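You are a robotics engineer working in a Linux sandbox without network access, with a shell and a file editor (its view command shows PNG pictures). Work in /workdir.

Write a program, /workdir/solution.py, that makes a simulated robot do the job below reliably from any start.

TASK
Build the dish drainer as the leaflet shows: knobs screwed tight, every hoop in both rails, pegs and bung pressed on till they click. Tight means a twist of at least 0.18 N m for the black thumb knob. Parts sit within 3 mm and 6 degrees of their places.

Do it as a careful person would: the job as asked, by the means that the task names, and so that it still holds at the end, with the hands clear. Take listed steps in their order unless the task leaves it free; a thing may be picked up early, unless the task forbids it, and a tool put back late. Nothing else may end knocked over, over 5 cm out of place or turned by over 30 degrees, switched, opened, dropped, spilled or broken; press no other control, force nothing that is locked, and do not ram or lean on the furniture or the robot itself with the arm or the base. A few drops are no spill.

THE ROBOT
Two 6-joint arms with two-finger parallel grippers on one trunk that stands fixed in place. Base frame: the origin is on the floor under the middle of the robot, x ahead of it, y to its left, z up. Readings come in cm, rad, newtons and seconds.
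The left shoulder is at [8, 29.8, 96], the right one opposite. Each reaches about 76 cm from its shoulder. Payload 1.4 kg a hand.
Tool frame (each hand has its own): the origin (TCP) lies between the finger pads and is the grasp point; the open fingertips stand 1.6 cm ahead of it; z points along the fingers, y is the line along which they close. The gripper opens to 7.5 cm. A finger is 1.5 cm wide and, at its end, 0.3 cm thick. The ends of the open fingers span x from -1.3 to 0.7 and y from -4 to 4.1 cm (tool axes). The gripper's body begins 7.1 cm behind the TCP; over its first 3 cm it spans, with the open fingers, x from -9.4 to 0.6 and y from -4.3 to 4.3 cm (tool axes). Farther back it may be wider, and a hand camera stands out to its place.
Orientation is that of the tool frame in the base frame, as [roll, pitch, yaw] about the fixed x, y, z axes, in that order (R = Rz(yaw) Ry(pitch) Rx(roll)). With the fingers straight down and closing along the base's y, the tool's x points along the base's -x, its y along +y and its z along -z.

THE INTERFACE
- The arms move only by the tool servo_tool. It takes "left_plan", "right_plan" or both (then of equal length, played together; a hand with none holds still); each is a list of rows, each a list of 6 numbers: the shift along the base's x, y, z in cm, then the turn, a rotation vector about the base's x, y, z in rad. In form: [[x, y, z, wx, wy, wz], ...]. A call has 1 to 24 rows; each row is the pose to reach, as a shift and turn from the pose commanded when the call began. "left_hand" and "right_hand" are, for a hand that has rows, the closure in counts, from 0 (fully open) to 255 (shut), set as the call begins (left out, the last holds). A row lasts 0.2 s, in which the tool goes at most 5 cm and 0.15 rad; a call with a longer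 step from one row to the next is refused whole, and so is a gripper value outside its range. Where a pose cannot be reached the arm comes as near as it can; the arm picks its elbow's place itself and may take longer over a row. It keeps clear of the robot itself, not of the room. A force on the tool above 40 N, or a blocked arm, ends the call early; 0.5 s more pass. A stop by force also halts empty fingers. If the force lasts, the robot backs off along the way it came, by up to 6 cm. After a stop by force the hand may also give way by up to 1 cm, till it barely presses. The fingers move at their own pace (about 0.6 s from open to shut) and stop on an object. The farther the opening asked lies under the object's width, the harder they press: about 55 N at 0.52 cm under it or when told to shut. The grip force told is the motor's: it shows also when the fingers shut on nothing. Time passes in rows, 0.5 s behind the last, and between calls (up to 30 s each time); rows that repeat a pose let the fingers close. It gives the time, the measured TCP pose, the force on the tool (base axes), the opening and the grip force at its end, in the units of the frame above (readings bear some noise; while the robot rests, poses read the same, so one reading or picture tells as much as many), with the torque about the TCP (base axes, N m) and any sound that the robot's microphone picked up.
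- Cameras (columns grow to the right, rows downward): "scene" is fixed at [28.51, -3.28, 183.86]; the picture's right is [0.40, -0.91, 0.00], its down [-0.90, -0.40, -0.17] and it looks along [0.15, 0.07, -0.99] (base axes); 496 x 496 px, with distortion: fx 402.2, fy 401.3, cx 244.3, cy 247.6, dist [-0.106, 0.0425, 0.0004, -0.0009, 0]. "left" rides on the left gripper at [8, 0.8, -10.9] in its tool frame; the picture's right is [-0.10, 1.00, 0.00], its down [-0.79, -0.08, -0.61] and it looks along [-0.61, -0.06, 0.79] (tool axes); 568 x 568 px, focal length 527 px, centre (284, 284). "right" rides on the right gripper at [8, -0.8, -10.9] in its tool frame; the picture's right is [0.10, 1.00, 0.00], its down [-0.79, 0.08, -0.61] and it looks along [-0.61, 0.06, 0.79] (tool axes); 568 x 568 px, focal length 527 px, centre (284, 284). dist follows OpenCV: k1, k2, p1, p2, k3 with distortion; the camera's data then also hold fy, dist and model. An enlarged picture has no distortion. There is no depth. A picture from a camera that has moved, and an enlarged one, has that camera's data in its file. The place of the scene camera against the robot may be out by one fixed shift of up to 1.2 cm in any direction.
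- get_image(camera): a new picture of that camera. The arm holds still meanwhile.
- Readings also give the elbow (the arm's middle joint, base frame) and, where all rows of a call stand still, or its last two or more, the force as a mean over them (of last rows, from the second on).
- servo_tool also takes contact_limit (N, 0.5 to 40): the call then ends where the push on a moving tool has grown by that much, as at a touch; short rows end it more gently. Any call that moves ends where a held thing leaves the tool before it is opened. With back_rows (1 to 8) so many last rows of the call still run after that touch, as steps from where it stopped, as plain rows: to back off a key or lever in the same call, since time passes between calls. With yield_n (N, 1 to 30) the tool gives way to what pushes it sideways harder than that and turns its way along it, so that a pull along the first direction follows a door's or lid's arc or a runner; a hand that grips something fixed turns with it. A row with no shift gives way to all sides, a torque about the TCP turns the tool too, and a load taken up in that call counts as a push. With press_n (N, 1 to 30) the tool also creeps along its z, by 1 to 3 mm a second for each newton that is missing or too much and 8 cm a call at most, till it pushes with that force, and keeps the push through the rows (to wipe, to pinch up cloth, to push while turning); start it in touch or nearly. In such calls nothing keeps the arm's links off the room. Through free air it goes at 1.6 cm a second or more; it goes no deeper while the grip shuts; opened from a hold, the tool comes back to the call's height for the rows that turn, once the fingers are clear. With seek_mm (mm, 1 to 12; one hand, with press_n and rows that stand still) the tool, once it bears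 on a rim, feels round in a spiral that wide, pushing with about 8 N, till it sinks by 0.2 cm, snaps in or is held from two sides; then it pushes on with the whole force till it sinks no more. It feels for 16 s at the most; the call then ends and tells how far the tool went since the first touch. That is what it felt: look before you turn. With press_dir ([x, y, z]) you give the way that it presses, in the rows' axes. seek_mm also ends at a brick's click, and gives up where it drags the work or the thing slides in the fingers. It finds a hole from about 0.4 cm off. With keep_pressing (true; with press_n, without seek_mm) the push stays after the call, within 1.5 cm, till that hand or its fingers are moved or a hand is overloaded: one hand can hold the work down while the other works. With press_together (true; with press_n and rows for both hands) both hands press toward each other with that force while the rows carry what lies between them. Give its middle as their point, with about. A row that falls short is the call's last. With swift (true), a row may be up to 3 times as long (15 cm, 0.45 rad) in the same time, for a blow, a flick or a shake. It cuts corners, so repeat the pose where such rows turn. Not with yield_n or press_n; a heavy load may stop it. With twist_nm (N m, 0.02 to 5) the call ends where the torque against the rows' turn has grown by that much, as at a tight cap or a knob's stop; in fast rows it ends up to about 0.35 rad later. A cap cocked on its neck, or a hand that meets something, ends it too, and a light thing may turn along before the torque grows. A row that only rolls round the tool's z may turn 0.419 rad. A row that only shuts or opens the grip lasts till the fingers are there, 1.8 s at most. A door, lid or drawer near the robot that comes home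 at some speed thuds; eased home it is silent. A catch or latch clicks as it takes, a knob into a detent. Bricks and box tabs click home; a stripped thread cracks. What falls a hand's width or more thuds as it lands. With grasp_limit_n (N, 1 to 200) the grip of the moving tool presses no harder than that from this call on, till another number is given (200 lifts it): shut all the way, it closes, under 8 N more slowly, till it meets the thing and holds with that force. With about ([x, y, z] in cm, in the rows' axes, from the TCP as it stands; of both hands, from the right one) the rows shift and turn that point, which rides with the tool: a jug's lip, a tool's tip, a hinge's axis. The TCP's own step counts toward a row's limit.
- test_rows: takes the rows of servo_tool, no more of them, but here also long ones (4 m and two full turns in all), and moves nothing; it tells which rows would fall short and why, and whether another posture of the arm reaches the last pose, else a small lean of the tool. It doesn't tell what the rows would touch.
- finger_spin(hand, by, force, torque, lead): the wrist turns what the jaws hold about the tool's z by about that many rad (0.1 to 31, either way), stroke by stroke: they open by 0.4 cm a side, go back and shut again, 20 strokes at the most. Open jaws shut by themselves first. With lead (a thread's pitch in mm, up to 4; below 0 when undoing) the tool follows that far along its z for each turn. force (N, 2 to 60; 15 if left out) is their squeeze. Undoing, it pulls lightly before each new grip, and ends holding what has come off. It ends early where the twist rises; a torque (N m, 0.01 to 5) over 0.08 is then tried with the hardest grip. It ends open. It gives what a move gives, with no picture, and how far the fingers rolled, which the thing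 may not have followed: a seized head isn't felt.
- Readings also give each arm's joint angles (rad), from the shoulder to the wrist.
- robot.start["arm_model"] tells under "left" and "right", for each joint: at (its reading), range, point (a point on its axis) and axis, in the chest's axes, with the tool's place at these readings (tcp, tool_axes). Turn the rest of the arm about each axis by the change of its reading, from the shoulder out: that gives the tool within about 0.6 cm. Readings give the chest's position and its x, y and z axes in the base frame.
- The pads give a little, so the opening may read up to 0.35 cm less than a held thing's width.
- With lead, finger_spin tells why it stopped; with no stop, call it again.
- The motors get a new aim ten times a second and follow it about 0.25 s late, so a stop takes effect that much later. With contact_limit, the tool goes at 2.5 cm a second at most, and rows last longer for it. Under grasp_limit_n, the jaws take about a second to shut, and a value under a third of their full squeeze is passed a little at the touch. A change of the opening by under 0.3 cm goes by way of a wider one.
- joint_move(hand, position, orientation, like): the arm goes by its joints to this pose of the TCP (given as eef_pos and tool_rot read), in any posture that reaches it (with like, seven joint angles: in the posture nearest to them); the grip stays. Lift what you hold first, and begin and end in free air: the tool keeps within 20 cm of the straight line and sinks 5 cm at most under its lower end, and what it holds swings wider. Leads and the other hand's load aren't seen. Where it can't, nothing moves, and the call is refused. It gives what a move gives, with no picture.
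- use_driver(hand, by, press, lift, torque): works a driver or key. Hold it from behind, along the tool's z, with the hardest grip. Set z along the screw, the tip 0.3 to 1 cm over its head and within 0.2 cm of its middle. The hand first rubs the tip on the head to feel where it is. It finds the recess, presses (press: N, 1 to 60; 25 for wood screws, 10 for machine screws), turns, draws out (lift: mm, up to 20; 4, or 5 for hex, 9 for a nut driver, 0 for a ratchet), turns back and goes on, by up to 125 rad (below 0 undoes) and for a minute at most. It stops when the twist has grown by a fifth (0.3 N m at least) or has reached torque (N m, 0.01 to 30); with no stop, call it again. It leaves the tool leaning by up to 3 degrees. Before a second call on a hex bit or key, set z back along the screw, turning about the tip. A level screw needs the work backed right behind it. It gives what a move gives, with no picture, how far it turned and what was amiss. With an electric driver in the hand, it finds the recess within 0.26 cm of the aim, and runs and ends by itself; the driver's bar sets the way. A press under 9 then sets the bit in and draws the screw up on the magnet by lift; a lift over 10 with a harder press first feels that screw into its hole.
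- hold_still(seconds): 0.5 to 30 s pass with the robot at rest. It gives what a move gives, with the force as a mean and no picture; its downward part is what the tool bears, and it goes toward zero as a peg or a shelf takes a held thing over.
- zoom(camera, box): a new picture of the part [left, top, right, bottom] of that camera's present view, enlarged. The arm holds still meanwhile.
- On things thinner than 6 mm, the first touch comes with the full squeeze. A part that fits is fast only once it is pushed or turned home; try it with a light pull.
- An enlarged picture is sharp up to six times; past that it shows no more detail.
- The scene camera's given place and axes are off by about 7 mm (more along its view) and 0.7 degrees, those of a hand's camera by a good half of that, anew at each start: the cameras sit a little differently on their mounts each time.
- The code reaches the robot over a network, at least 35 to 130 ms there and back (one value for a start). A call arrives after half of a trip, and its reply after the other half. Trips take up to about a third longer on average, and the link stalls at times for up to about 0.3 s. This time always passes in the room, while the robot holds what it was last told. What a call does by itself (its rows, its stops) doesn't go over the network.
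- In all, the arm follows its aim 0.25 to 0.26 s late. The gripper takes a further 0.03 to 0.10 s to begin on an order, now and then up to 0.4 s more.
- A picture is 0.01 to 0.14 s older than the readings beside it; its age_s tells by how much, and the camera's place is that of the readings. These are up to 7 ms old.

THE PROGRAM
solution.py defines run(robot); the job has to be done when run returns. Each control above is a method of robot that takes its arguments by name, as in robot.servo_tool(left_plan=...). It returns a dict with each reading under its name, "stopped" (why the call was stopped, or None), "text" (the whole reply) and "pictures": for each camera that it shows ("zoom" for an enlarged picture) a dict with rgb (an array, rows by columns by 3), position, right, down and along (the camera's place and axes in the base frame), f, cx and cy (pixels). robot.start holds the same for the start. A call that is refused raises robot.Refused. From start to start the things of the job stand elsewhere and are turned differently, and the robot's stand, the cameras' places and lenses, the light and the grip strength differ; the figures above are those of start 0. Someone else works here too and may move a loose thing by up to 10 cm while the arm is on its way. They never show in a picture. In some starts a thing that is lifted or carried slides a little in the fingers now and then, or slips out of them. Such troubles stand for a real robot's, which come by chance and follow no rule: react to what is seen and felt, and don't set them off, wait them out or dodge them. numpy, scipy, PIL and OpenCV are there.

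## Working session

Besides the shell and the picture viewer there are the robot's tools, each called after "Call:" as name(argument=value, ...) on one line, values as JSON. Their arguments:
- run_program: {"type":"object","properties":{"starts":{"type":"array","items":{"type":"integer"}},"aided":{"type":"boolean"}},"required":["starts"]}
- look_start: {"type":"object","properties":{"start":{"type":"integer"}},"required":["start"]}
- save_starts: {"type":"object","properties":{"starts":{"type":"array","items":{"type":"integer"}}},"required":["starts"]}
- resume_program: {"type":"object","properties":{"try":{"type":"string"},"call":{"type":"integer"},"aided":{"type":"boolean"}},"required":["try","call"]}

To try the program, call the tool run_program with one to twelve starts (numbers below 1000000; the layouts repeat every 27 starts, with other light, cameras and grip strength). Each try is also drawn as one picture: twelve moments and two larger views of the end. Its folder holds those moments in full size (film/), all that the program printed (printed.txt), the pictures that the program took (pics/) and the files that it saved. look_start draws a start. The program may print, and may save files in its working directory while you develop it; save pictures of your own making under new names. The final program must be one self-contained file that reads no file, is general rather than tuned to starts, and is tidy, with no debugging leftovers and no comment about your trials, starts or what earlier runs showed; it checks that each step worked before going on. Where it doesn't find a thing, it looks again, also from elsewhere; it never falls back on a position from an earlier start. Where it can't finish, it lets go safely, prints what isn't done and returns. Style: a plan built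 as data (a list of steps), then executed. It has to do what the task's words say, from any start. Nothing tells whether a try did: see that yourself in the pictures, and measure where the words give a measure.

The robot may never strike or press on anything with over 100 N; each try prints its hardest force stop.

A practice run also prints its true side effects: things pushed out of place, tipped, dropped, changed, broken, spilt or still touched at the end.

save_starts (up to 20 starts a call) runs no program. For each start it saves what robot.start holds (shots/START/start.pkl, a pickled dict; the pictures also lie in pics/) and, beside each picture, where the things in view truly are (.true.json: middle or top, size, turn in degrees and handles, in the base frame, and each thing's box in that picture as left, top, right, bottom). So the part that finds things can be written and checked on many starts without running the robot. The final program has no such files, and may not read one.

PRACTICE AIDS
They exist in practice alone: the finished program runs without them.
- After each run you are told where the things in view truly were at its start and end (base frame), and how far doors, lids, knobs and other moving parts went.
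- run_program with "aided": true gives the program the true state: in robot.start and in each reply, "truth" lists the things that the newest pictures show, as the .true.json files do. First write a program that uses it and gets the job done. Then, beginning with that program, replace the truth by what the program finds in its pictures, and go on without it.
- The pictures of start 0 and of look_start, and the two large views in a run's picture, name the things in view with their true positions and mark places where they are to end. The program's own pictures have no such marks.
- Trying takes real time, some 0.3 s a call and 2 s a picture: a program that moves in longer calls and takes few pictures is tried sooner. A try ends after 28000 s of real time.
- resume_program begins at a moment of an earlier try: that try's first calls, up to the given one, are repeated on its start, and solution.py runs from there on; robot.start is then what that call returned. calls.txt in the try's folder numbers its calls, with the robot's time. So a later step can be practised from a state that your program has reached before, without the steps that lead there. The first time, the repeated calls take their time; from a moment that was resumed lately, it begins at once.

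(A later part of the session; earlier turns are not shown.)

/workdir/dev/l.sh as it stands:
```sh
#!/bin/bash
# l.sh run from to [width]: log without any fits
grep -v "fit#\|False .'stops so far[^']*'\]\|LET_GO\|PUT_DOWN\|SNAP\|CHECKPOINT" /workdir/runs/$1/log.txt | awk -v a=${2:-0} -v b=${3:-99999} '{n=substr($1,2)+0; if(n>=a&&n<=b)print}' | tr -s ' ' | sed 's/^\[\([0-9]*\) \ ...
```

Call:
run_program(starts=[17,18,19,20,21,22,23,24,25,26,162,163])

```text
start 17: the program ran to its end; ended at 2170 s after 1093 calls; force stops 0; side effects: none; picture: runs/036_start17/film.png
truly, at the start (base frame, cm): drainer base middle [52.3, -4.2, 76.5], turned -90.0 degrees; beech rail middle [31.8, 0.8, 75.7], turned -90.0 degrees; beech rail middle [37.8, 0.8, 75.7], turned -90.0 degrees; wire hoop middle [35.2, 26.8, 80.2], turned -90.0 degrees; wire hoop middle [39.8, 26.8, 80.2], turned -90.0 degrees; wire hoop middle [44.4, 26.8, 80.2], turned -90.0 degrees; wire hoop middle [58.2, 26.7, 80.2], turned -90.0 degrees; cutlery cup middle [56.0, -31.8, 78.7], turned -120.0 degrees; cutlery divider middle [59.0, -42.2, 79.6], turned 50.0 degrees; black thumb knob middle [41.9, -27.1, 75.6], turned 25.0 degrees; black thumb knob middle [28.6, -40.2, 75.6], turned -24.0 degrees; black thumb knob middle [30.1, -27.2, 75.6], turned -68.0 degrees; black thumb knob middle [45.1, -46.2, 75.3], turned 173.0 degrees; glass peg middle [36.6, -45.0, 79.4], turned 38.0 degrees; glass peg middle [28.5, -33.2, 79.4], turned -13.0 degrees; glass peg middle [47.0, -33.7, 79.4], turned -17.0 degrees
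truly, at the end (base frame, cm): drainer base middle [40.1, -7.9, 76.5], turned -89.0 degrees; beech rail middle [45.1, -2.3, 76.3], turned -89.0 degrees; beech rail middle [35.1, -2.4, 76.3], turned -89.0 degrees; wire hoop middle [40.2, -9.8, 80.4], turned -179.0 degrees; wire hoop middle [40.1, -6.7, 80.4], turned -179.0 degrees; wire hoop middle [40.1, -3.8, 80.4], turned -179.0 degrees; wire hoop middle [40.1, -0.7, 80.4], turned -179.0 degrees; wire hoop middle [40.0, 2.1, 80.4], turned -179.0 degrees; wire hoop middle [40.0, 5.2, 80.4], turned -179.0 degrees; cutlery cup middle [45.5, -22.4, 79.3], turned -101.0 degrees; cutlery divider middle [45.4, -22.5, 80.6], turned 1.0 degrees; black thumb knob middle [44.9, 9.2, 78.2], turned 86.0 degrees; black thumb knob middle [34.9, 9.1, 78.2], turned 138.0 degrees; black thumb knob middle [45.2, -13.8, 78.2], turned 110.0 degrees; black thumb knob middle [35.2, -13.9, 78.2], turned -160.0 degrees; glass peg middle [34.5, -18.8, 80.0], turned 148.0 degrees
The dish drainer is built.
calls 1093 pics 282 sim 2170.0 real 2425 cpu 223

start 18: the program ran to its end; ended at 2183 s after 1052 calls; force stops 0; side effects: none; picture: runs/036_start18/film.png
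truly, at the start (base frame, cm): drainer base middle [51.8, -2.3, 76.5], turned -88.0 degrees; beech rail middle [31.2, 1.9, 75.7], turned -88.0 degrees; beech rail middle [37.2, 2.1, 75.7], turned -88.0 degrees; wire hoop middle [33.6, 28.0, 80.2], turned -88.0 degrees; wire hoop middle [38.2, 28.2, 80.2], turned -88.0 degrees; wire hoop middle [42.8, 28.4, 80.2], turned -88.0 degrees; wire hoop middle [47.3, 28.5, 80.2], turned -88.0 degrees; wire hoop middle [51.9, 28.7, 80.2], turned -88.0 degrees; wire hoop middle [56.5, 28.8, 80.2], turned -88.0 degrees; cutlery cup middle [62.6, -37.7, 78.7], turned 15.0 degrees; cutlery divider middle [54.2, -37.7, 79.6], turned 177.0 degrees; black thumb knob middle [33.2, -22.4, 75.6], turned -62.0 degrees; black thumb knob middle [35.0, -43.3, 75.6], turned -61.0 degrees; black thumb knob middle [53.8, -31.7, 75.6], turned -123.0 degrees; black thumb knob middle [26.6, -2.8, 75.0], turned 163.0 degrees; glass peg middle [30.5, -28.7, 79.4], turned 83.0 degrees
truly, at the end (base frame, cm): drainer base middle [43.1, -5.5, 76.5], turned -86.0 degrees; beech rail middle [37.7, -0.3, 76.3], turned -86.0 degrees; beech rail middle [47.7, 0.3, 76.3], turned -86.0 degrees; wire hoop middle [43.2, -7.6, 80.4], turned -176.0 degrees; wire hoop middle [42.9, -4.4, 80.4], turned -176.0 degrees; wire hoop middle [42.8, -1.6, 80.4], turned -176.0 degrees; wire hoop middle [42.6, 1.6, 80.4], turned -176.0 degrees; wire hoop middle [42.4, 4.2, 80.4], turned -176.0 degrees; wire hoop middle [42.2, 7.6, 80.4], turned -176.0 degrees; cutlery cup middle [49.2, -19.8, 79.3], turned 49.0 degrees; cutlery divider middle [49.1, -19.8, 80.6], turned -176.0 degrees; black thumb knob middle [36.9, 11.1, 78.2], turned 47.0 degrees; black thumb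 knob middle [48.5, -11.2, 78.2], turned 86.0 degrees; black thumb knob middle [38.5, -11.8, 78.2], turned -75.0 degrees; black thumb knob middle [46.9, 11.8, 78.2], turned 140.0 degrees; glass peg middle [43.8, -16.3, 80.0], turned 118.0 degrees
The dish drainer is built.
calls 1052 pics 270 sim 2182.7 real 2442 cpu 212

start 19: the program ran to its end; ended at 2232 s after 1131 calls; force stops 0; side effects: none; picture: runs/036_start19/film.png
truly, at the start (base frame, cm): drainer base middle [57.1, 14.0, 76.5], turned -93.0 degrees; beech rail middle [36.3, 17.6, 75.7], turned -90.0 degrees; beech rail middle [42.3, 17.6, 75.7], turned -90.0 degrees; wire hoop middle [39.8, 43.6, 80.2], turned -90.0 degrees; wire hoop middle [44.4, 43.6, 80.2], turned -90.0 degrees; wire hoop middle [49.0, 43.6, 80.2], turned -90.0 degrees; wire hoop middle [53.6, 43.6, 80.2], turned -90.0 degrees; wire hoop middle [58.2, 43.5, 80.2], turned -90.0 degrees; wire hoop middle [62.8, 43.5, 80.2], turned -90.0 degrees; cutlery cup middle [37.6, -0.1, 78.7], turned 78.0 degrees; cutlery divider middle [56.0, -24.2, 79.6], turned -2.0 degrees; black thumb knob middle [31.1, -5.0, 74.9], turned -41.0 degrees; black thumb knob middle [42.4, -20.5, 75.6], turned 174.0 degrees; black thumb knob middle [38.4, -27.8, 75.6], turned -74.0 degrees; black thumb knob middle [30.5, 12.1, 75.3], turned 71.0 degrees; glass peg middle [36.9, -11.2, 79.4], turned 10.0 degrees
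truly, at the end (base frame, cm): drainer base middle [40.8, 13.1, 76.5], turned -96.0 degrees; beech rail middle [46.4, 18.1, 76.3], turned -96.0 degrees; beech rail middle [36.4, 19.0, 76.3], turned -96.0 degrees; wire hoop middle [40.6, 11.1, 80.4], turned 175.0 degrees; wire hoop middle [41.0, 14.1, 80.4], turned 175.0 degrees; wire hoop middle [41.3, 17.3, 80.4], turned 174.0 degrees; wire hoop middle [41.6, 20.2, 80.4], turned 175.0 degrees; wire hoop middle [41.8, 22.9, 80.4], turned 174.0 degrees; wire hoop middle [42.2, 25.9, 80.4], turned 174.0 degrees; cutlery cup middle [44.5, -2.1, 79.3], turned 131.0 degrees; cutlery divider middle [44.5, -2.1, 80.6], turned -6.0 degrees; black thumb knob middle [35.3, 7.6, 78.2], turned 76.0 degrees; black thumb knob middle [37.6, 30.5, 78.2], turned -165.0 degrees; black thumb knob middle [45.2, 6.6, 78.2], turned 13.0 degrees; black thumb knob middle [47.5, 29.5, 78.2], turned 125.0 degrees; glass peg middle [39.8, 2.3, 80.0], turned 22.0 degrees
bring the base within reach: the cup has moved
The dish drainer is built.
calls 1131 pics 278 sim 2232.5 real 2551 cpu 251

start 20: the program ran to its end; ended at 1974 s after 987 calls; force stops 0; side effects: none; picture: runs/036_start20/film.png
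truly, at the start (base frame, cm): drainer base middle [57.0, -4.0, 76.5], turned -90.0 degrees; beech rail middle [36.5, 1.0, 75.7], turned -90.0 degrees; beech rail middle [42.5, 1.0, 75.7], turned -90.0 degrees; wire hoop middle [39.8, 27.0, 80.2], turned -90.0 degrees; wire hoop middle [44.4, 27.0, 80.2], turned -90.0 degrees; wire hoop middle [49.0, 27.0, 80.2], turned -90.0 degrees; wire hoop middle [53.6, 27.0, 80.2], turned -90.0 degrees; wire hoop middle [58.2, 27.0, 80.2], turned -90.0 degrees; wire hoop middle [62.8, 27.0, 80.2], turned -90.0 degrees; cutlery divider middle [38.9, -49.8, 75.9], turned -40.0 degrees; black thumb knob middle [42.6, -24.6, 75.6], turned 78.0 degrees; black thumb knob middle [63.3, -31.5, 75.6], turned 116.0 degrees; black thumb knob middle [53.9, -36.0, 75.6], turned -169.0 degrees; black thumb knob middle [33.5, -43.9, 75.6], turned -45.0 degrees; glass peg middle [34.1, -31.3, 79.4], turned 105.0 degrees; glass peg middle [39.4, -33.7, 79.4], turned 56.0 degrees
truly, at the end (base frame, cm): drainer base middle [42.5, -7.1, 76.5], turned -88.0 degrees; beech rail middle [37.3, -1.7, 76.3], turned -88.0 degrees; beech rail middle [47.3, -1.4, 76.3], turned -88.0 degrees; wire hoop middle [42.6, -9.0, 80.4], turned -178.0 degrees; wire hoop middle [42.5, -5.9, 80.4], turned -178.0 degrees; wire hoop middle [42.4, -3.0, 80.4], turned -178.0 degrees; wire hoop middle [42.3, 0.0, 80.4], turned -178.0 degrees; wire hoop middle [42.1, 3.1, 80.4], turned -178.0 degrees; wire hoop middle [42.0, 6.1, 80.4], turned -178.0 degrees; cutlery cup middle [48.2, -21.5, 79.3], turned -108.0 degrees; cutlery divider middle [48.1, -21.6, 80.6], turned -177.0 degrees; black thumb knob middle [46.9, 10.1, 78.2], turned 176.0 degrees; black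 thumb knob middle [37.7, -13.2, 78.2], turned -161.0 degrees; black thumb knob middle [47.7, -12.9, 78.2], turned -115.0 degrees; black thumb knob middle [36.9, 9.8, 78.2], turned 19.0 degrees; glass peg middle [42.9, -17.8, 80.0], turned 145.0 degrees
The dish drainer is built.
calls 987 pics 245 sim 1973.8 real 2356 cpu 203

start 21: the program ran to its end; ended at 2199 s after 1106 calls; force stops 0; side effects: none; picture: runs/036_start21/film.png
truly, at the start (base frame, cm): drainer base middle [57.4, -4.8, 76.5], turned -89.0 degrees; beech rail middle [35.5, -5.7, 75.7], turned -101.0 degrees; beech rail middle [44.5, -15.2, 75.7], turned -86.0 degrees; wire hoop middle [39.8, 26.0, 80.2], turned -89.0 degrees; wire hoop middle [44.4, 26.0, 80.2], turned -89.0 degrees; wire hoop middle [49.0, 26.1, 80.2], turned -89.0 degrees; wire hoop middle [53.6, 26.1, 80.2], turned -89.0 degrees; wire hoop middle [58.2, 26.2, 80.2], turned -89.0 degrees; wire hoop middle [62.8, 26.3, 80.2], turned -89.0 degrees; cutlery cup middle [64.7, -36.4, 78.7], turned -177.0 degrees; cutlery divider middle [48.3, -44.2, 79.6], turned 97.0 degrees; black thumb knob middle [56.3, -29.5, 75.6], turned -179.0 degrees; black thumb knob middle [40.4, -32.2, 75.6], turned 74.0 degrees; black thumb knob middle [48.0, -58.2, 74.9], turned 124.0 degrees; black thumb knob middle [34.4, -50.8, 74.9], turned -111.0 degrees; glass peg middle [55.9, -34.2, 79.4], turned -78.0 degrees
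truly, at the end (base frame, cm): drainer base middle [40.1, -5.2, 76.5], turned -88.0 degrees; beech rail middle [34.9, 0.1, 76.3], turned -88.0 degrees; beech rail middle [44.8, 0.5, 76.3], turned -88.0 degrees; wire hoop middle [40.1, -7.0, 80.4], turned -178.0 degrees; wire hoop middle [40.0, -4.1, 80.4], turned -177.0 degrees; wire hoop middle [39.9, -1.3, 80.4], turned -178.0 degrees; wire hoop middle [39.8, 1.9, 80.4], turned -178.0 degrees; wire hoop middle [39.7, 5.0, 80.4], turned -178.0 degrees; wire hoop middle [39.6, 7.7, 80.4], turned -178.0 degrees; cutlery cup middle [45.7, -19.7, 79.3], turned -129.0 degrees; cutlery divider middle [45.6, -19.7, 80.6], turned 93.0 degrees; black thumb knob middle [34.5, 11.6, 78.2], turned 163.0 degrees; black thumb knob middle [44.5, 12.0, 78.2], turned 77.0 degrees; black thumb knob middle [35.3, -11.4, 78.2], turned 29.0 degrees; black thumb knob middle [45.3, -11.0, 78.2], turned 40.0 degrees; glass peg middle [34.7, -16.2, 80.0], turned -64.0 degrees
The dish drainer is built.
calls 1106 pics 288 sim 2199.2 real 2420 cpu 220

start 22: the program ran to its end; ended at 2485 s after 1206 calls; force stops 0; side effects: none; picture: runs/036_start22/film.png
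truly, at the start (base frame, cm): drainer base middle [52.1, 7.5, 76.5], turned -89.0 degrees; beech rail middle [30.1, 17.1, 75.7], turned -73.0 degrees; beech rail middle [37.5, 12.4, 75.7], turned -89.0 degrees; wire hoop middle [34.6, 38.4, 80.2], turned -89.0 degrees; wire hoop middle [39.2, 38.4, 80.2], turned -89.0 degrees; wire hoop middle [43.8, 38.5, 80.2], turned -89.0 degrees; wire hoop middle [48.4, 38.5, 80.2], turned -89.0 degrees; wire hoop middle [53.0, 38.5, 80.2], turned -89.0 degrees; wire hoop middle [57.6, 38.6, 80.2], turned -89.0 degrees; cutlery cup middle [65.7, -21.8, 78.5], turned 175.0 degrees; cutlery divider middle [31.8, -7.5, 79.6], turned 97.0 degrees; black thumb knob middle [42.6, -29.7, 75.6], turned 1.0 degrees; black thumb knob middle [53.2, -21.2, 75.6], turned -74.0 degrees; glass peg middle [40.7, -36.7, 78.7], turned -108.0 degrees; glass peg middle [34.0, -31.4, 79.4], turned -161.0 degrees; glass peg middle [55.9, -16.0, 79.4], turned -29.0 degrees
truly, at the end (base frame, cm): drainer base middle [37.2, 6.0, 76.5], turned -97.0 degrees; beech rail middle [32.9, 12.1, 76.3], turned -96.0 degrees; beech rail middle [42.8, 11.0, 76.3], turned -97.0 degrees; wire hoop middle [37.0, 4.2, 80.4], turned 174.0 degrees; wire hoop middle [37.3, 7.2, 80.4], turned 174.0 degrees; wire hoop middle [37.7, 10.1, 80.4], turned 174.0 degrees; wire hoop middle [38.0, 13.2, 80.4], turned 174.0 degrees; wire hoop middle [38.3, 15.7, 80.4], turned 174.0 degrees; wire hoop middle [38.7, 19.1, 80.4], turned 174.0 degrees; cutlery cup middle [40.7, -9.1, 79.3], turned 173.0 degrees; cutlery divider middle [40.6, -9.2, 80.6], turned 83.0 degrees; black thumb knob middle [44.1, 22.4, 78.2], turned 133.0 degrees; black thumb knob middle [31.5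, 0.7, 78.2], turned -104.0 degrees; black thumb knob middle [34.2, 23.5, 78.2], turned -172.0 degrees; black thumb knob middle [41.5, -0.5, 78.2], turned -64.0 degrees; glass peg middle [30.2, -4.0, 80.0], turned -36.0 degrees
The dish drainer is built.
calls 1206 pics 307 sim 2484.6 real 2754 cpu 252

start 23: the program ran to its end; ended at 2265 s after 1115 calls; force stops 0; side effects: none; picture: runs/036_start23/film.png
truly, at the start (base frame, cm): drainer base middle [57.0, 1.0, 76.5], turned -90.0 degrees; beech rail middle [33.4, 13.0, 75.7], turned -89.0 degrees; beech rail middle [41.7, 6.9, 75.7], turned -85.0 degrees; wire hoop middle [39.8, 32.0, 80.2], turned -90.0 degrees; wire hoop middle [44.4, 32.0, 80.2], turned -90.0 degrees; wire hoop middle [49.0, 32.0, 80.2], turned -90.0 degrees; wire hoop middle [53.6, 32.0, 80.2], turned -90.0 degrees; wire hoop middle [58.2, 32.0, 80.2], turned -90.0 degrees; wire hoop middle [62.8, 32.0, 80.2], turned -90.0 degrees; cutlery cup middle [65.8, -29.7, 78.7], turned -100.0 degrees; cutlery divider middle [35.3, -47.2, 78.9], turned 87.0 degrees; black thumb knob middle [43.4, -48.7, 74.9], turned -100.0 degrees; black thumb knob middle [39.4, -33.2, 75.6], turned -14.0 degrees; black thumb knob middle [44.0, -18.6, 75.6], turned -55.0 degrees; black thumb knob middle [37.6, -11.2, 75.6], turned -177.0 degrees; glass peg middle [42.3, -24.3, 79.4], turned -19.0 degrees
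truly, at the end (base frame, cm): drainer base middle [39.3, -5.1, 76.5], turned -93.0 degrees; beech rail middle [34.6, 0.6, 76.3], turned -93.0 degrees; beech rail middle [44.5, 0.2, 76.3], turned -93.0 degrees; wire hoop middle [39.2, -7.0, 80.4], turned 178.0 degrees; wire hoop middle [39.3, -4.0, 80.4], turned 178.0 degrees; wire hoop middle [39.5, -1.0, 80.4], turned 178.0 degrees; wire hoop middle [39.6, 2.0, 80.4], turned 177.0 degrees; wire hoop middle [39.8, 5.0, 80.4], turned 178.0 degrees; wire hoop middle [39.9, 7.6, 80.4], turned 177.0 degrees; cutlery cup middle [43.8, -20.0, 79.3], turned -122.0 degrees; cutlery divider middle [43.7, -20.0, 80.6], turned 88.0 degrees; black thumb knob middle [44.0, -11.3, 78.2], turned -52.0 degrees; black thumb knob middle [45.1, 11.6, 78.2], turned 69.0 degrees; black thumb knob middle [35.1, 12.1, 78.2], turned -37.0 degrees; black thumb knob middle [34.0, -10.9, 78.2], turned -65.0 degrees; glass peg middle [38.8, -15.9, 80.0], turned -1.0 degrees
bring the base within reach: the rail has moved
The dish drainer is built.
calls 1115 pics 276 sim 2264.7 real 2502 cpu 226

start 24: the program ran to its end; ended at 2270 s after 1138 calls; force stops 0; side effects: none; picture: runs/036_start24/film.png
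truly, at the start (base frame, cm): drainer base middle [57.0, 11.0, 76.5], turned -90.0 degrees; beech rail middle [36.5, 16.0, 75.7], turned -90.0 degrees; beech rail middle [43.3, 15.2, 75.7], turned 84.0 degrees; wire hoop middle [39.8, 42.0, 80.2], turned -90.0 degrees; wire hoop middle [44.4, 42.0, 80.2], turned -90.0 degrees; wire hoop middle [49.0, 42.0, 80.2], turned -90.0 degrees; wire hoop middle [53.6, 42.0, 80.2], turned -90.0 degrees; wire hoop middle [58.2, 42.0, 80.2], turned -90.0 degrees; wire hoop middle [62.8, 42.0, 80.2], turned -90.0 degrees; cutlery cup middle [54.5, -16.8, 78.7], turned -140.0 degrees; cutlery divider middle [55.1, -35.1, 75.9], turned 14.0 degrees; black thumb knob middle [43.2, -27.2, 75.6], turned -75.0 degrees; black thumb knob middle [39.8, -2.2, 75.6], turned 124.0 degrees; black thumb knob middle [31.2, -6.9, 74.9], turned 174.0 degrees; black thumb knob middle [33.2, -30.7, 75.0], turned -139.0 degrees; glass peg middle [44.9, -19.0, 79.4], turned -120.0 degrees
truly, at the end (base frame, cm): drainer base middle [39.3, 11.7, 76.5], turned -91.0 degrees; beech rail middle [34.4, 17.3, 76.3], turned -91.0 degrees; beech rail middle [44.4, 17.1, 76.3], turned 89.0 degrees; wire hoop middle [39.3, 9.7, 80.4], turned 179.0 degrees; wire hoop middle [39.3, 12.8, 80.4], turned 179.0 degrees; wire hoop middle [39.4, 15.6, 80.4], turned 179.0 degrees; wire hoop middle [39.4, 18.8, 80.4], turned 179.0 degrees; wire hoop middle [39.5, 21.8, 80.4], turned 179.0 degrees; wire hoop middle [39.5, 24.7, 80.4], turned 179.0 degrees; cutlery cup middle [44.2, -3.0, 79.3], turned -127.0 degrees; cutlery divider middle [44.1, -3.1, 80.6], turned 179.0 degrees; black thumb knob middle [44.2, 5.6, 78.2], turned -18.0 degrees; black thumb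 knob middle [34.2, 5.8, 78.2], turned 145.0 degrees; black thumb knob middle [44.6, 28.6, 78.2], turned -18.0 degrees; black thumb knob middle [34.6, 28.8, 78.2], turned -125.0 degrees; glass peg middle [39.1, 0.9, 80.0], turned -84.0 degrees
mount peg 3: the peg cannot be gripped where it lies
mount peg 3: the peg cannot be gripped where it lies
mount peg 3: the peg cannot be gripped where it lies
mount peg 3: the peg cannot be gripped where it lies
mount peg 3: the peg cannot be gripped where it lies
Not done: mount peg 3
calls 1138 pics 282 sim 2270.0 real 2500 cpu 242

start 25: the program ran to its end; ended at 840 s after 358 calls; force stops 0; side effects: none; picture: runs/036_start25/film.png
truly, at the start (base frame, cm): drainer base middle [46.5, -7.9, 76.5], turned -89.0 degrees; beech rail middle [22.3, -21.5, 75.6], turned 84.0 degrees; beech rail middle [31.9, -3.1, 75.7], turned -89.0 degrees; wire hoop middle [28.9, 22.9, 80.2], turned -89.0 degrees; wire hoop middle [33.5, 22.9, 80.2], turned -89.0 degrees; wire hoop middle [38.1, 23.0, 80.2], turned -89.0 degrees; wire hoop middle [42.7, 23.1, 80.2], turned -89.0 degrees; wire hoop middle [47.3, 23.1, 80.2], turned -89.0 degrees; wire hoop middle [51.9, 23.2, 80.2], turned -89.0 degrees; cutlery cup middle [49.7, -33.1, 78.7], turned 179.0 degrees; cutlery divider middle [57.2, -43.3, 79.6], turned 111.0 degrees; black thumb knob middle [48.9, -45.5, 75.6], turned 24.0 degrees; black thumb knob middle [25.9, -48.2, 75.6], turned 13.0 degrees; black thumb knob middle [36.2, -34.1, 75.6], turned -26.0 degrees; glass peg middle [64.2, -36.9, 78.7], turned 157.0 degrees; glass peg middle [36.3, -44.4, 79.4], turned 149.0 degrees
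truly, at the end (base frame, cm): drainer base middle [39.6, -7.6, 76.5], turned -88.0 degrees; beech rail middle [22.3, -21.5, 75.6], turned 84.0 degrees; beech rail middle [43.3, -51.5, 75.0], turned -179.0 degrees; wire hoop middle [28.9, 22.9, 80.2], turned -89.0 degrees; wire hoop middle [33.5, 22.9, 80.2], turned -89.0 degrees; wire hoop middle [38.1, 23.0, 80.2], turned -89.0 degrees; wire hoop middle [42.7, 23.1, 80.2], turned -89.0 degrees; wire hoop middle [47.3, 23.1, 80.2], turned -89.0 degrees; wire hoop middle [51.9, 23.2, 80.2], turned -89.0 degrees; cutlery cup middle [49.7, -33.1, 78.7], turned 179.0 degrees; cutlery divider middle [57.2, -43.3, 79.6], turned 111.0 degrees; black thumb knob middle [48.9, -45.5, 75.6], turned 24.0 degrees; black thumb knob middle [25.9, -48.2, 75.6], turned 13.0 degrees; black thumb knob middle [36.2, -34.1, 75.6], turned -26.0 degrees; black thumb knob middle [43.7, -58.6, 74.9], turned 69.0 degrees; glass peg middle [64.2, -36.9, 78.7], turned 157.0 degrees
mount rail 1: the rail cannot be gripped where it lies
mount rail 1: the rail cannot be gripped where it lies
mount rail 1: the rail cannot be gripped where it lies
mount rail 1: the rail cannot be gripped where it lies
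mount rail 1: the rail cannot be gripped where it lies
Not done: mount rail 1, mount rail 2, mount knob 1, mount knob 2, mount knob 3, mount knob 4, mount bung 1, mount hoop 1, mount hoop 2, mount hoop 3, mount hoop 4, mount hoop 5, mount hoop 6, mount cup 1, mount divider 1, mount peg 1, mount peg 2, mount peg 3
calls 358 pics 131 sim 840.4 real 1015 cpu 183

start 26: the program ran to its end; ended at 2197 s after 1119 calls; force stops 0; side effects: none; picture: runs/036_start26/film.png
truly, at the start (base frame, cm): drainer base middle [57.0, -9.0, 76.5], turned -90.0 degrees; beech rail middle [36.5, -4.0, 75.7], turned -90.0 degrees; beech rail middle [31.0, -17.1, 75.0], turned 92.0 degrees; wire hoop middle [39.8, 22.0, 80.2], turned -90.0 degrees; wire hoop middle [44.4, 22.0, 80.2], turned -90.0 degrees; wire hoop middle [49.0, 22.0, 80.2], turned -90.0 degrees; wire hoop middle [53.6, 22.0, 80.2], turned -90.0 degrees; wire hoop middle [58.2, 22.0, 80.2], turned -90.0 degrees; wire hoop middle [62.8, 22.0, 80.2], turned -90.0 degrees; cutlery cup middle [64.0, -39.8, 78.7], turned 166.0 degrees; cutlery divider middle [54.0, -49.5, 79.6], turned -152.0 degrees; black thumb knob middle [42.7, -24.3, 75.6], turned -108.0 degrees; black thumb knob middle [40.4, -44.8, 75.6], turned 9.0 degrees; black thumb knob middle [71.1, -35.1, 74.9], turned 93.0 degrees; black thumb knob middle [31.8, -35.7, 75.0], turned 177.0 degrees; glass peg middle [63.4, -48.6, 79.4], turned 84.0 degrees
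truly, at the end (base frame, cm): drainer base middle [40.1, -8.4, 76.5], turned -88.0 degrees; beech rail middle [34.8, -3.1, 76.3], turned -88.0 degrees; beech rail middle [44.8, -2.7, 76.3], turned 92.0 degrees; wire hoop middle [40.1, -10.3, 80.4], turned -178.0 degrees; wire hoop middle [40.0, -7.3, 80.4], turned -178.0 degrees; wire hoop middle [39.9, -4.2, 80.4], turned -178.0 degrees; wire hoop middle [39.8, -1.3, 80.4], turned -178.0 degrees; wire hoop middle [39.7, 1.7, 80.4], turned -178.0 degrees; wire hoop middle [39.6, 4.7, 80.4], turned -178.0 degrees; cutlery cup middle [45.7, -22.8, 79.3], turned -115.0 degrees; cutlery divider middle [45.6, -22.7, 80.6], turned -178.0 degrees; black thumb knob middle [34.5, 8.4, 78.2], turned -156.0 degrees; black thumb knob middle [45.3, -14.2, 78.2], turned 146.0 degrees; black thumb knob middle [35.3, -14.5, 78.2], turned -65.0 degrees; black thumb knob middle [44.5, 8.8, 78.2], turned 98.0 degrees; glass peg middle [34.8, -25.1, 80.0], turned 106.0 degrees
The dish drainer is built.
calls 1119 pics 292 sim 2196.8 real 2466 cpu 222

start 162: the program ran to its end; ended at 2209 s after 1147 calls; force stops 0; side effects: none; picture: runs/036_start162/film.png
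truly, at the start (base frame, cm): drainer base middle [57.0, 11.0, 76.5], turned -90.0 degrees; beech rail middle [31.1, 25.7, 75.0], turned 91.0 degrees; beech rail middle [41.0, 13.6, 75.7], turned 106.0 degrees; wire hoop middle [39.8, 42.0, 80.2], turned -90.0 degrees; wire hoop middle [44.4, 42.0, 80.2], turned -90.0 degrees; wire hoop middle [49.0, 42.0, 80.2], turned -90.0 degrees; wire hoop middle [53.6, 42.0, 80.2], turned -90.0 degrees; wire hoop middle [58.2, 42.0, 80.2], turned -90.0 degrees; wire hoop middle [62.8, 42.0, 80.2], turned -90.0 degrees; cutlery cup middle [60.5, -24.4, 78.7], turned -116.0 degrees; cutlery divider middle [48.8, -37.4, 78.9], turned 144.0 degrees; black thumb knob middle [44.8, -13.2, 75.6], turned -120.0 degrees; black thumb knob middle [34.0, -15.4, 75.6], turned 89.0 degrees; black thumb knob middle [56.9, -31.3, 75.0], turned -179.0 degrees; black thumb knob middle [38.8, -19.2, 75.6], turned 41.0 degrees; glass peg middle [33.9, -24.7, 79.4], turned 9.0 degrees
truly, at the end (base frame, cm): drainer base middle [39.4, 12.2, 76.5], turned -91.0 degrees; beech rail middle [34.5, 17.8, 76.3], turned 88.0 degrees; beech rail middle [44.5, 17.6, 76.3], turned 89.0 degrees; wire hoop middle [39.4, 10.3, 80.4], turned 179.0 degrees; wire hoop middle [39.4, 13.3, 80.4], turned 179.0 degrees; wire hoop middle [39.5, 15.9, 80.4], turned 179.0 degrees; wire hoop middle [39.6, 19.1, 80.4], turned 179.0 degrees; wire hoop middle [39.7, 22.3, 80.4], turned 179.0 degrees; wire hoop middle [39.7, 25.3, 80.4], turned 179.0 degrees; cutlery cup middle [44.2, -2.6, 79.3], turned -88.0 degrees; cutlery divider middle [44.2, -2.6, 80.6], turned 179.0 degrees; black thumb knob middle [34.8, 29.3, 78.2], turned -156.0 degrees; black thumb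 knob middle [44.8, 29.1, 78.2], turned 92.0 degrees; black thumb knob middle [34.3, 6.3, 78.2], turned -113.0 degrees; black thumb knob middle [44.3, 6.1, 78.2], turned 120.0 degrees; glass peg middle [33.3, 1.5, 80.0], turned 84.0 degrees
mount knob 1: the knob has moved
The dish drainer is built.
calls 1147 pics 292 sim 2209.2 real 2576 cpu 231

start 163: the program ran to its end; ended at 2161 s after 1126 calls; force stops 0; side effects: none; picture: runs/036_start163/film.png
truly, at the start (base frame, cm): drainer base middle [57.0, 11.0, 76.5], turned -90.0 degrees; beech rail middle [36.5, 16.0, 75.7], turned -90.0 degrees; beech rail middle [42.5, 16.0, 75.7], turned -90.0 degrees; wire hoop middle [39.8, 42.0, 80.2], turned -90.0 degrees; wire hoop middle [44.4, 42.0, 80.2], turned -90.0 degrees; wire hoop middle [49.0, 42.0, 80.2], turned -90.0 degrees; wire hoop middle [53.6, 42.0, 80.2], turned -90.0 degrees; wire hoop middle [58.2, 42.0, 80.2], turned -90.0 degrees; wire hoop middle [62.8, 42.0, 80.2], turned -90.0 degrees; cutlery cup middle [50.2, -28.5, 78.7], turned 69.0 degrees; cutlery divider middle [40.1, -17.3, 79.6], turned -80.0 degrees; black thumb knob middle [44.0, 0.1, 75.6], turned 155.0 degrees; black thumb knob middle [43.2, -26.5, 75.6], turned -113.0 degrees; black thumb knob middle [40.8, -32.4, 74.9], turned -110.0 degrees; black thumb knob middle [39.2, -8.9, 75.6], turned 57.0 degrees; glass peg middle [33.5, -24.4, 79.4], turned -169.0 degrees
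truly, at the end (base frame, cm): drainer base middle [39.5, 12.5, 76.5], turned -90.0 degrees; beech rail middle [44.5, 18.0, 76.3], turned -90.0 degrees; beech rail middle [34.5, 18.0, 76.3], turned -90.0 degrees; wire hoop middle [39.4, 10.6, 80.4], turned -180.0 degrees; wire hoop middle [39.4, 13.6, 80.4], turned -180.0 degrees; wire hoop middle [39.5, 16.5, 80.4], turned -180.0 degrees; wire hoop middle [39.5, 19.7, 80.4], turned 180.0 degrees; wire hoop middle [39.5, 22.6, 80.4], turned 180.0 degrees; wire hoop middle [39.5, 25.6, 80.4], turned 180.0 degrees; cutlery cup middle [44.6, -2.2, 79.3], turned 95.0 degrees; cutlery divider middle [44.6, -2.3, 80.6], turned -90.0 degrees; black thumb knob middle [34.6, 29.5, 78.2], turned -64.0 degrees; black thumb knob middle [44.6, 29.4, 78.2], turned -7.0 degrees; black thumb knob middle [44.4, 6.4, 78.2], turned 25.0 degrees; black thumb knob middle [34.4, 6.5, 78.2], turned -23.0 degrees; glass peg middle [33.6, 1.8, 80.0], turned -83.0 degrees
The dish drainer is built.
calls 1126 pics 280 sim 2160.5 real 2402 cpu 205
```

```bash
cd /workdir; sh dev/l.sh 036_start25 200 345 170 | head -40; grep CHECKPOINT runs/036_start25/log.txt; sh dev/l.sh 036_start24 1090 1120 170 | head -30;  grep CHECKPOINT runs/036_start24/log.txt | tail -3
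```

```text
205 p78 EXAMINE knob@[25.95 -43.98 75.45] T4
206 p78 JM 2.0 [0. -0.02 0.]
217 p82 -> False
217 p82 SURVEY
262 p104 EXAMINE knob@[44.1 -56.69 73.59] T2
264 p105 CHECK_PLACE hoop stand@[39.57 25.54 74.1] T2 
268 p106 ===== bring the base within reach
268 p106 EXAMINE rail@[31.56 -0.81 74.18] T1
273 p107 SET_ASIDE rail@[31.6 -0.78 74.23] T0 
273 p107 GRASP rail@[31.6 -0.78 74.23] T0 move(right c=2.7 g=0.25 z0=[0. 0.13 -0.99] to [43.51 -49.49 73.51] x1=[-0.99 -0.02 -0.13])
287 p110 -> True
287 p110 EXAMINE peg@[29.11 -17.51 74.2] T1
290 p111 SET_ASIDE peg@[29.11 -17.12 74.13] T0 
290 p111 GRASP peg@[29.11 -17.12 74.13] T0 move(right c=2.6 g=0.00 z0=[-0. 0. -1.] to [42.01 -29.99 74.21] x1=[-0.02 1. -0.])
304 p114 -> True
304 p114 PULL_BASE right [-7. 0. 0.]
316 p115 CHECK_PLACE BASE@[39.23 -5.59 74.21] T0
320 p116 ===== mount rail 1
320 p116 EXAMINE rail@[22.23 -19.51 74.18] T11
325 p118 SET_ASIDE rail@[22.41 -19.41 74.15] T13 
325 p118 -> False
325 p118 RECOVER
325 p118 CHECK_PLACE BASE@[39.41 -5.41 74.21] T0
328 p119 EXAMINE rail@[22.41 -19.41 74.15] T13
333 p121 SET_ASIDE rail@[22.29 -19.53 74.1] T13 
333 p121 -> False
333 p121 RECOVER
333 p121 CHECK_PLACE BASE@[39.51 -5.5 74.21] T0
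335 p122 EXAMINE rail@[22.29 -19.53 74.1] T13
341 p124 SET_ASIDE rail@[22.3 -19.45 74.19] T13 
341 p124 -> False
341 p124 RECOVER
341 p124 CHECK_PLACE BASE@[39.52 -5.42 74.21] T0
344 p125 EXAMINE rail@[22.3 -19.45 74.19] T13
[268 p106 602s] CHECKPOINT 268 find the parts
[320 p116 717s] CHECKPOINT 320 bring the base within reach
[357 p130 832s] CHECKPOINT 357 mount rail 1
[358 p130 840s] CHECKPOINT 358 take the hands away
1091 p267 INSPECT peg@[33.93 2.57 77.19] T0 v291
1091 p267 -> [-0.02 0.01 -0. 0.28 -0.01 0.]
1091 p267 ===== mount peg 3
1091 p267 EXAMINE peg@[71.3 -21.86 74.53] T95
1096 p269 SET_ASIDE peg@[71.41 -22.08 74.25] T95 
1096 p269 -> False
1096 p269 RECOVER
1096 p269 CHECK_PLACE BASE@[40.01 13.33 73.7] T0
1101 p270 EXAMINE peg@[71.41 -22.08 74.25] T95
1107 p272 SET_ASIDE peg@[71.31 -21.88 74.4] T95 
1107 p272 -> False
1107 p272 RECOVER
1107 p272 CHECK_PLACE BASE@[39.62 12.75 73.7] T0
1111 p273 EXAMINE peg@[71.31 -21.88 74.4] T95
1117 p275 SET_ASIDE peg@[71.48 -22.33 74.03] T95 
1117 p275 -> False
1117 p275 RECOVER
1117 p275 CHECK_PLACE BASE@[39.73 12.86 73.7] T0
[1091 p267 2134s] CHECKPOINT 1091 mount peg 2
[1137 p281 2263s] CHECKPOINT 1137 mount peg 3
[1138 p281 2270s] CHECKPOINT 1138 take the hands away
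```

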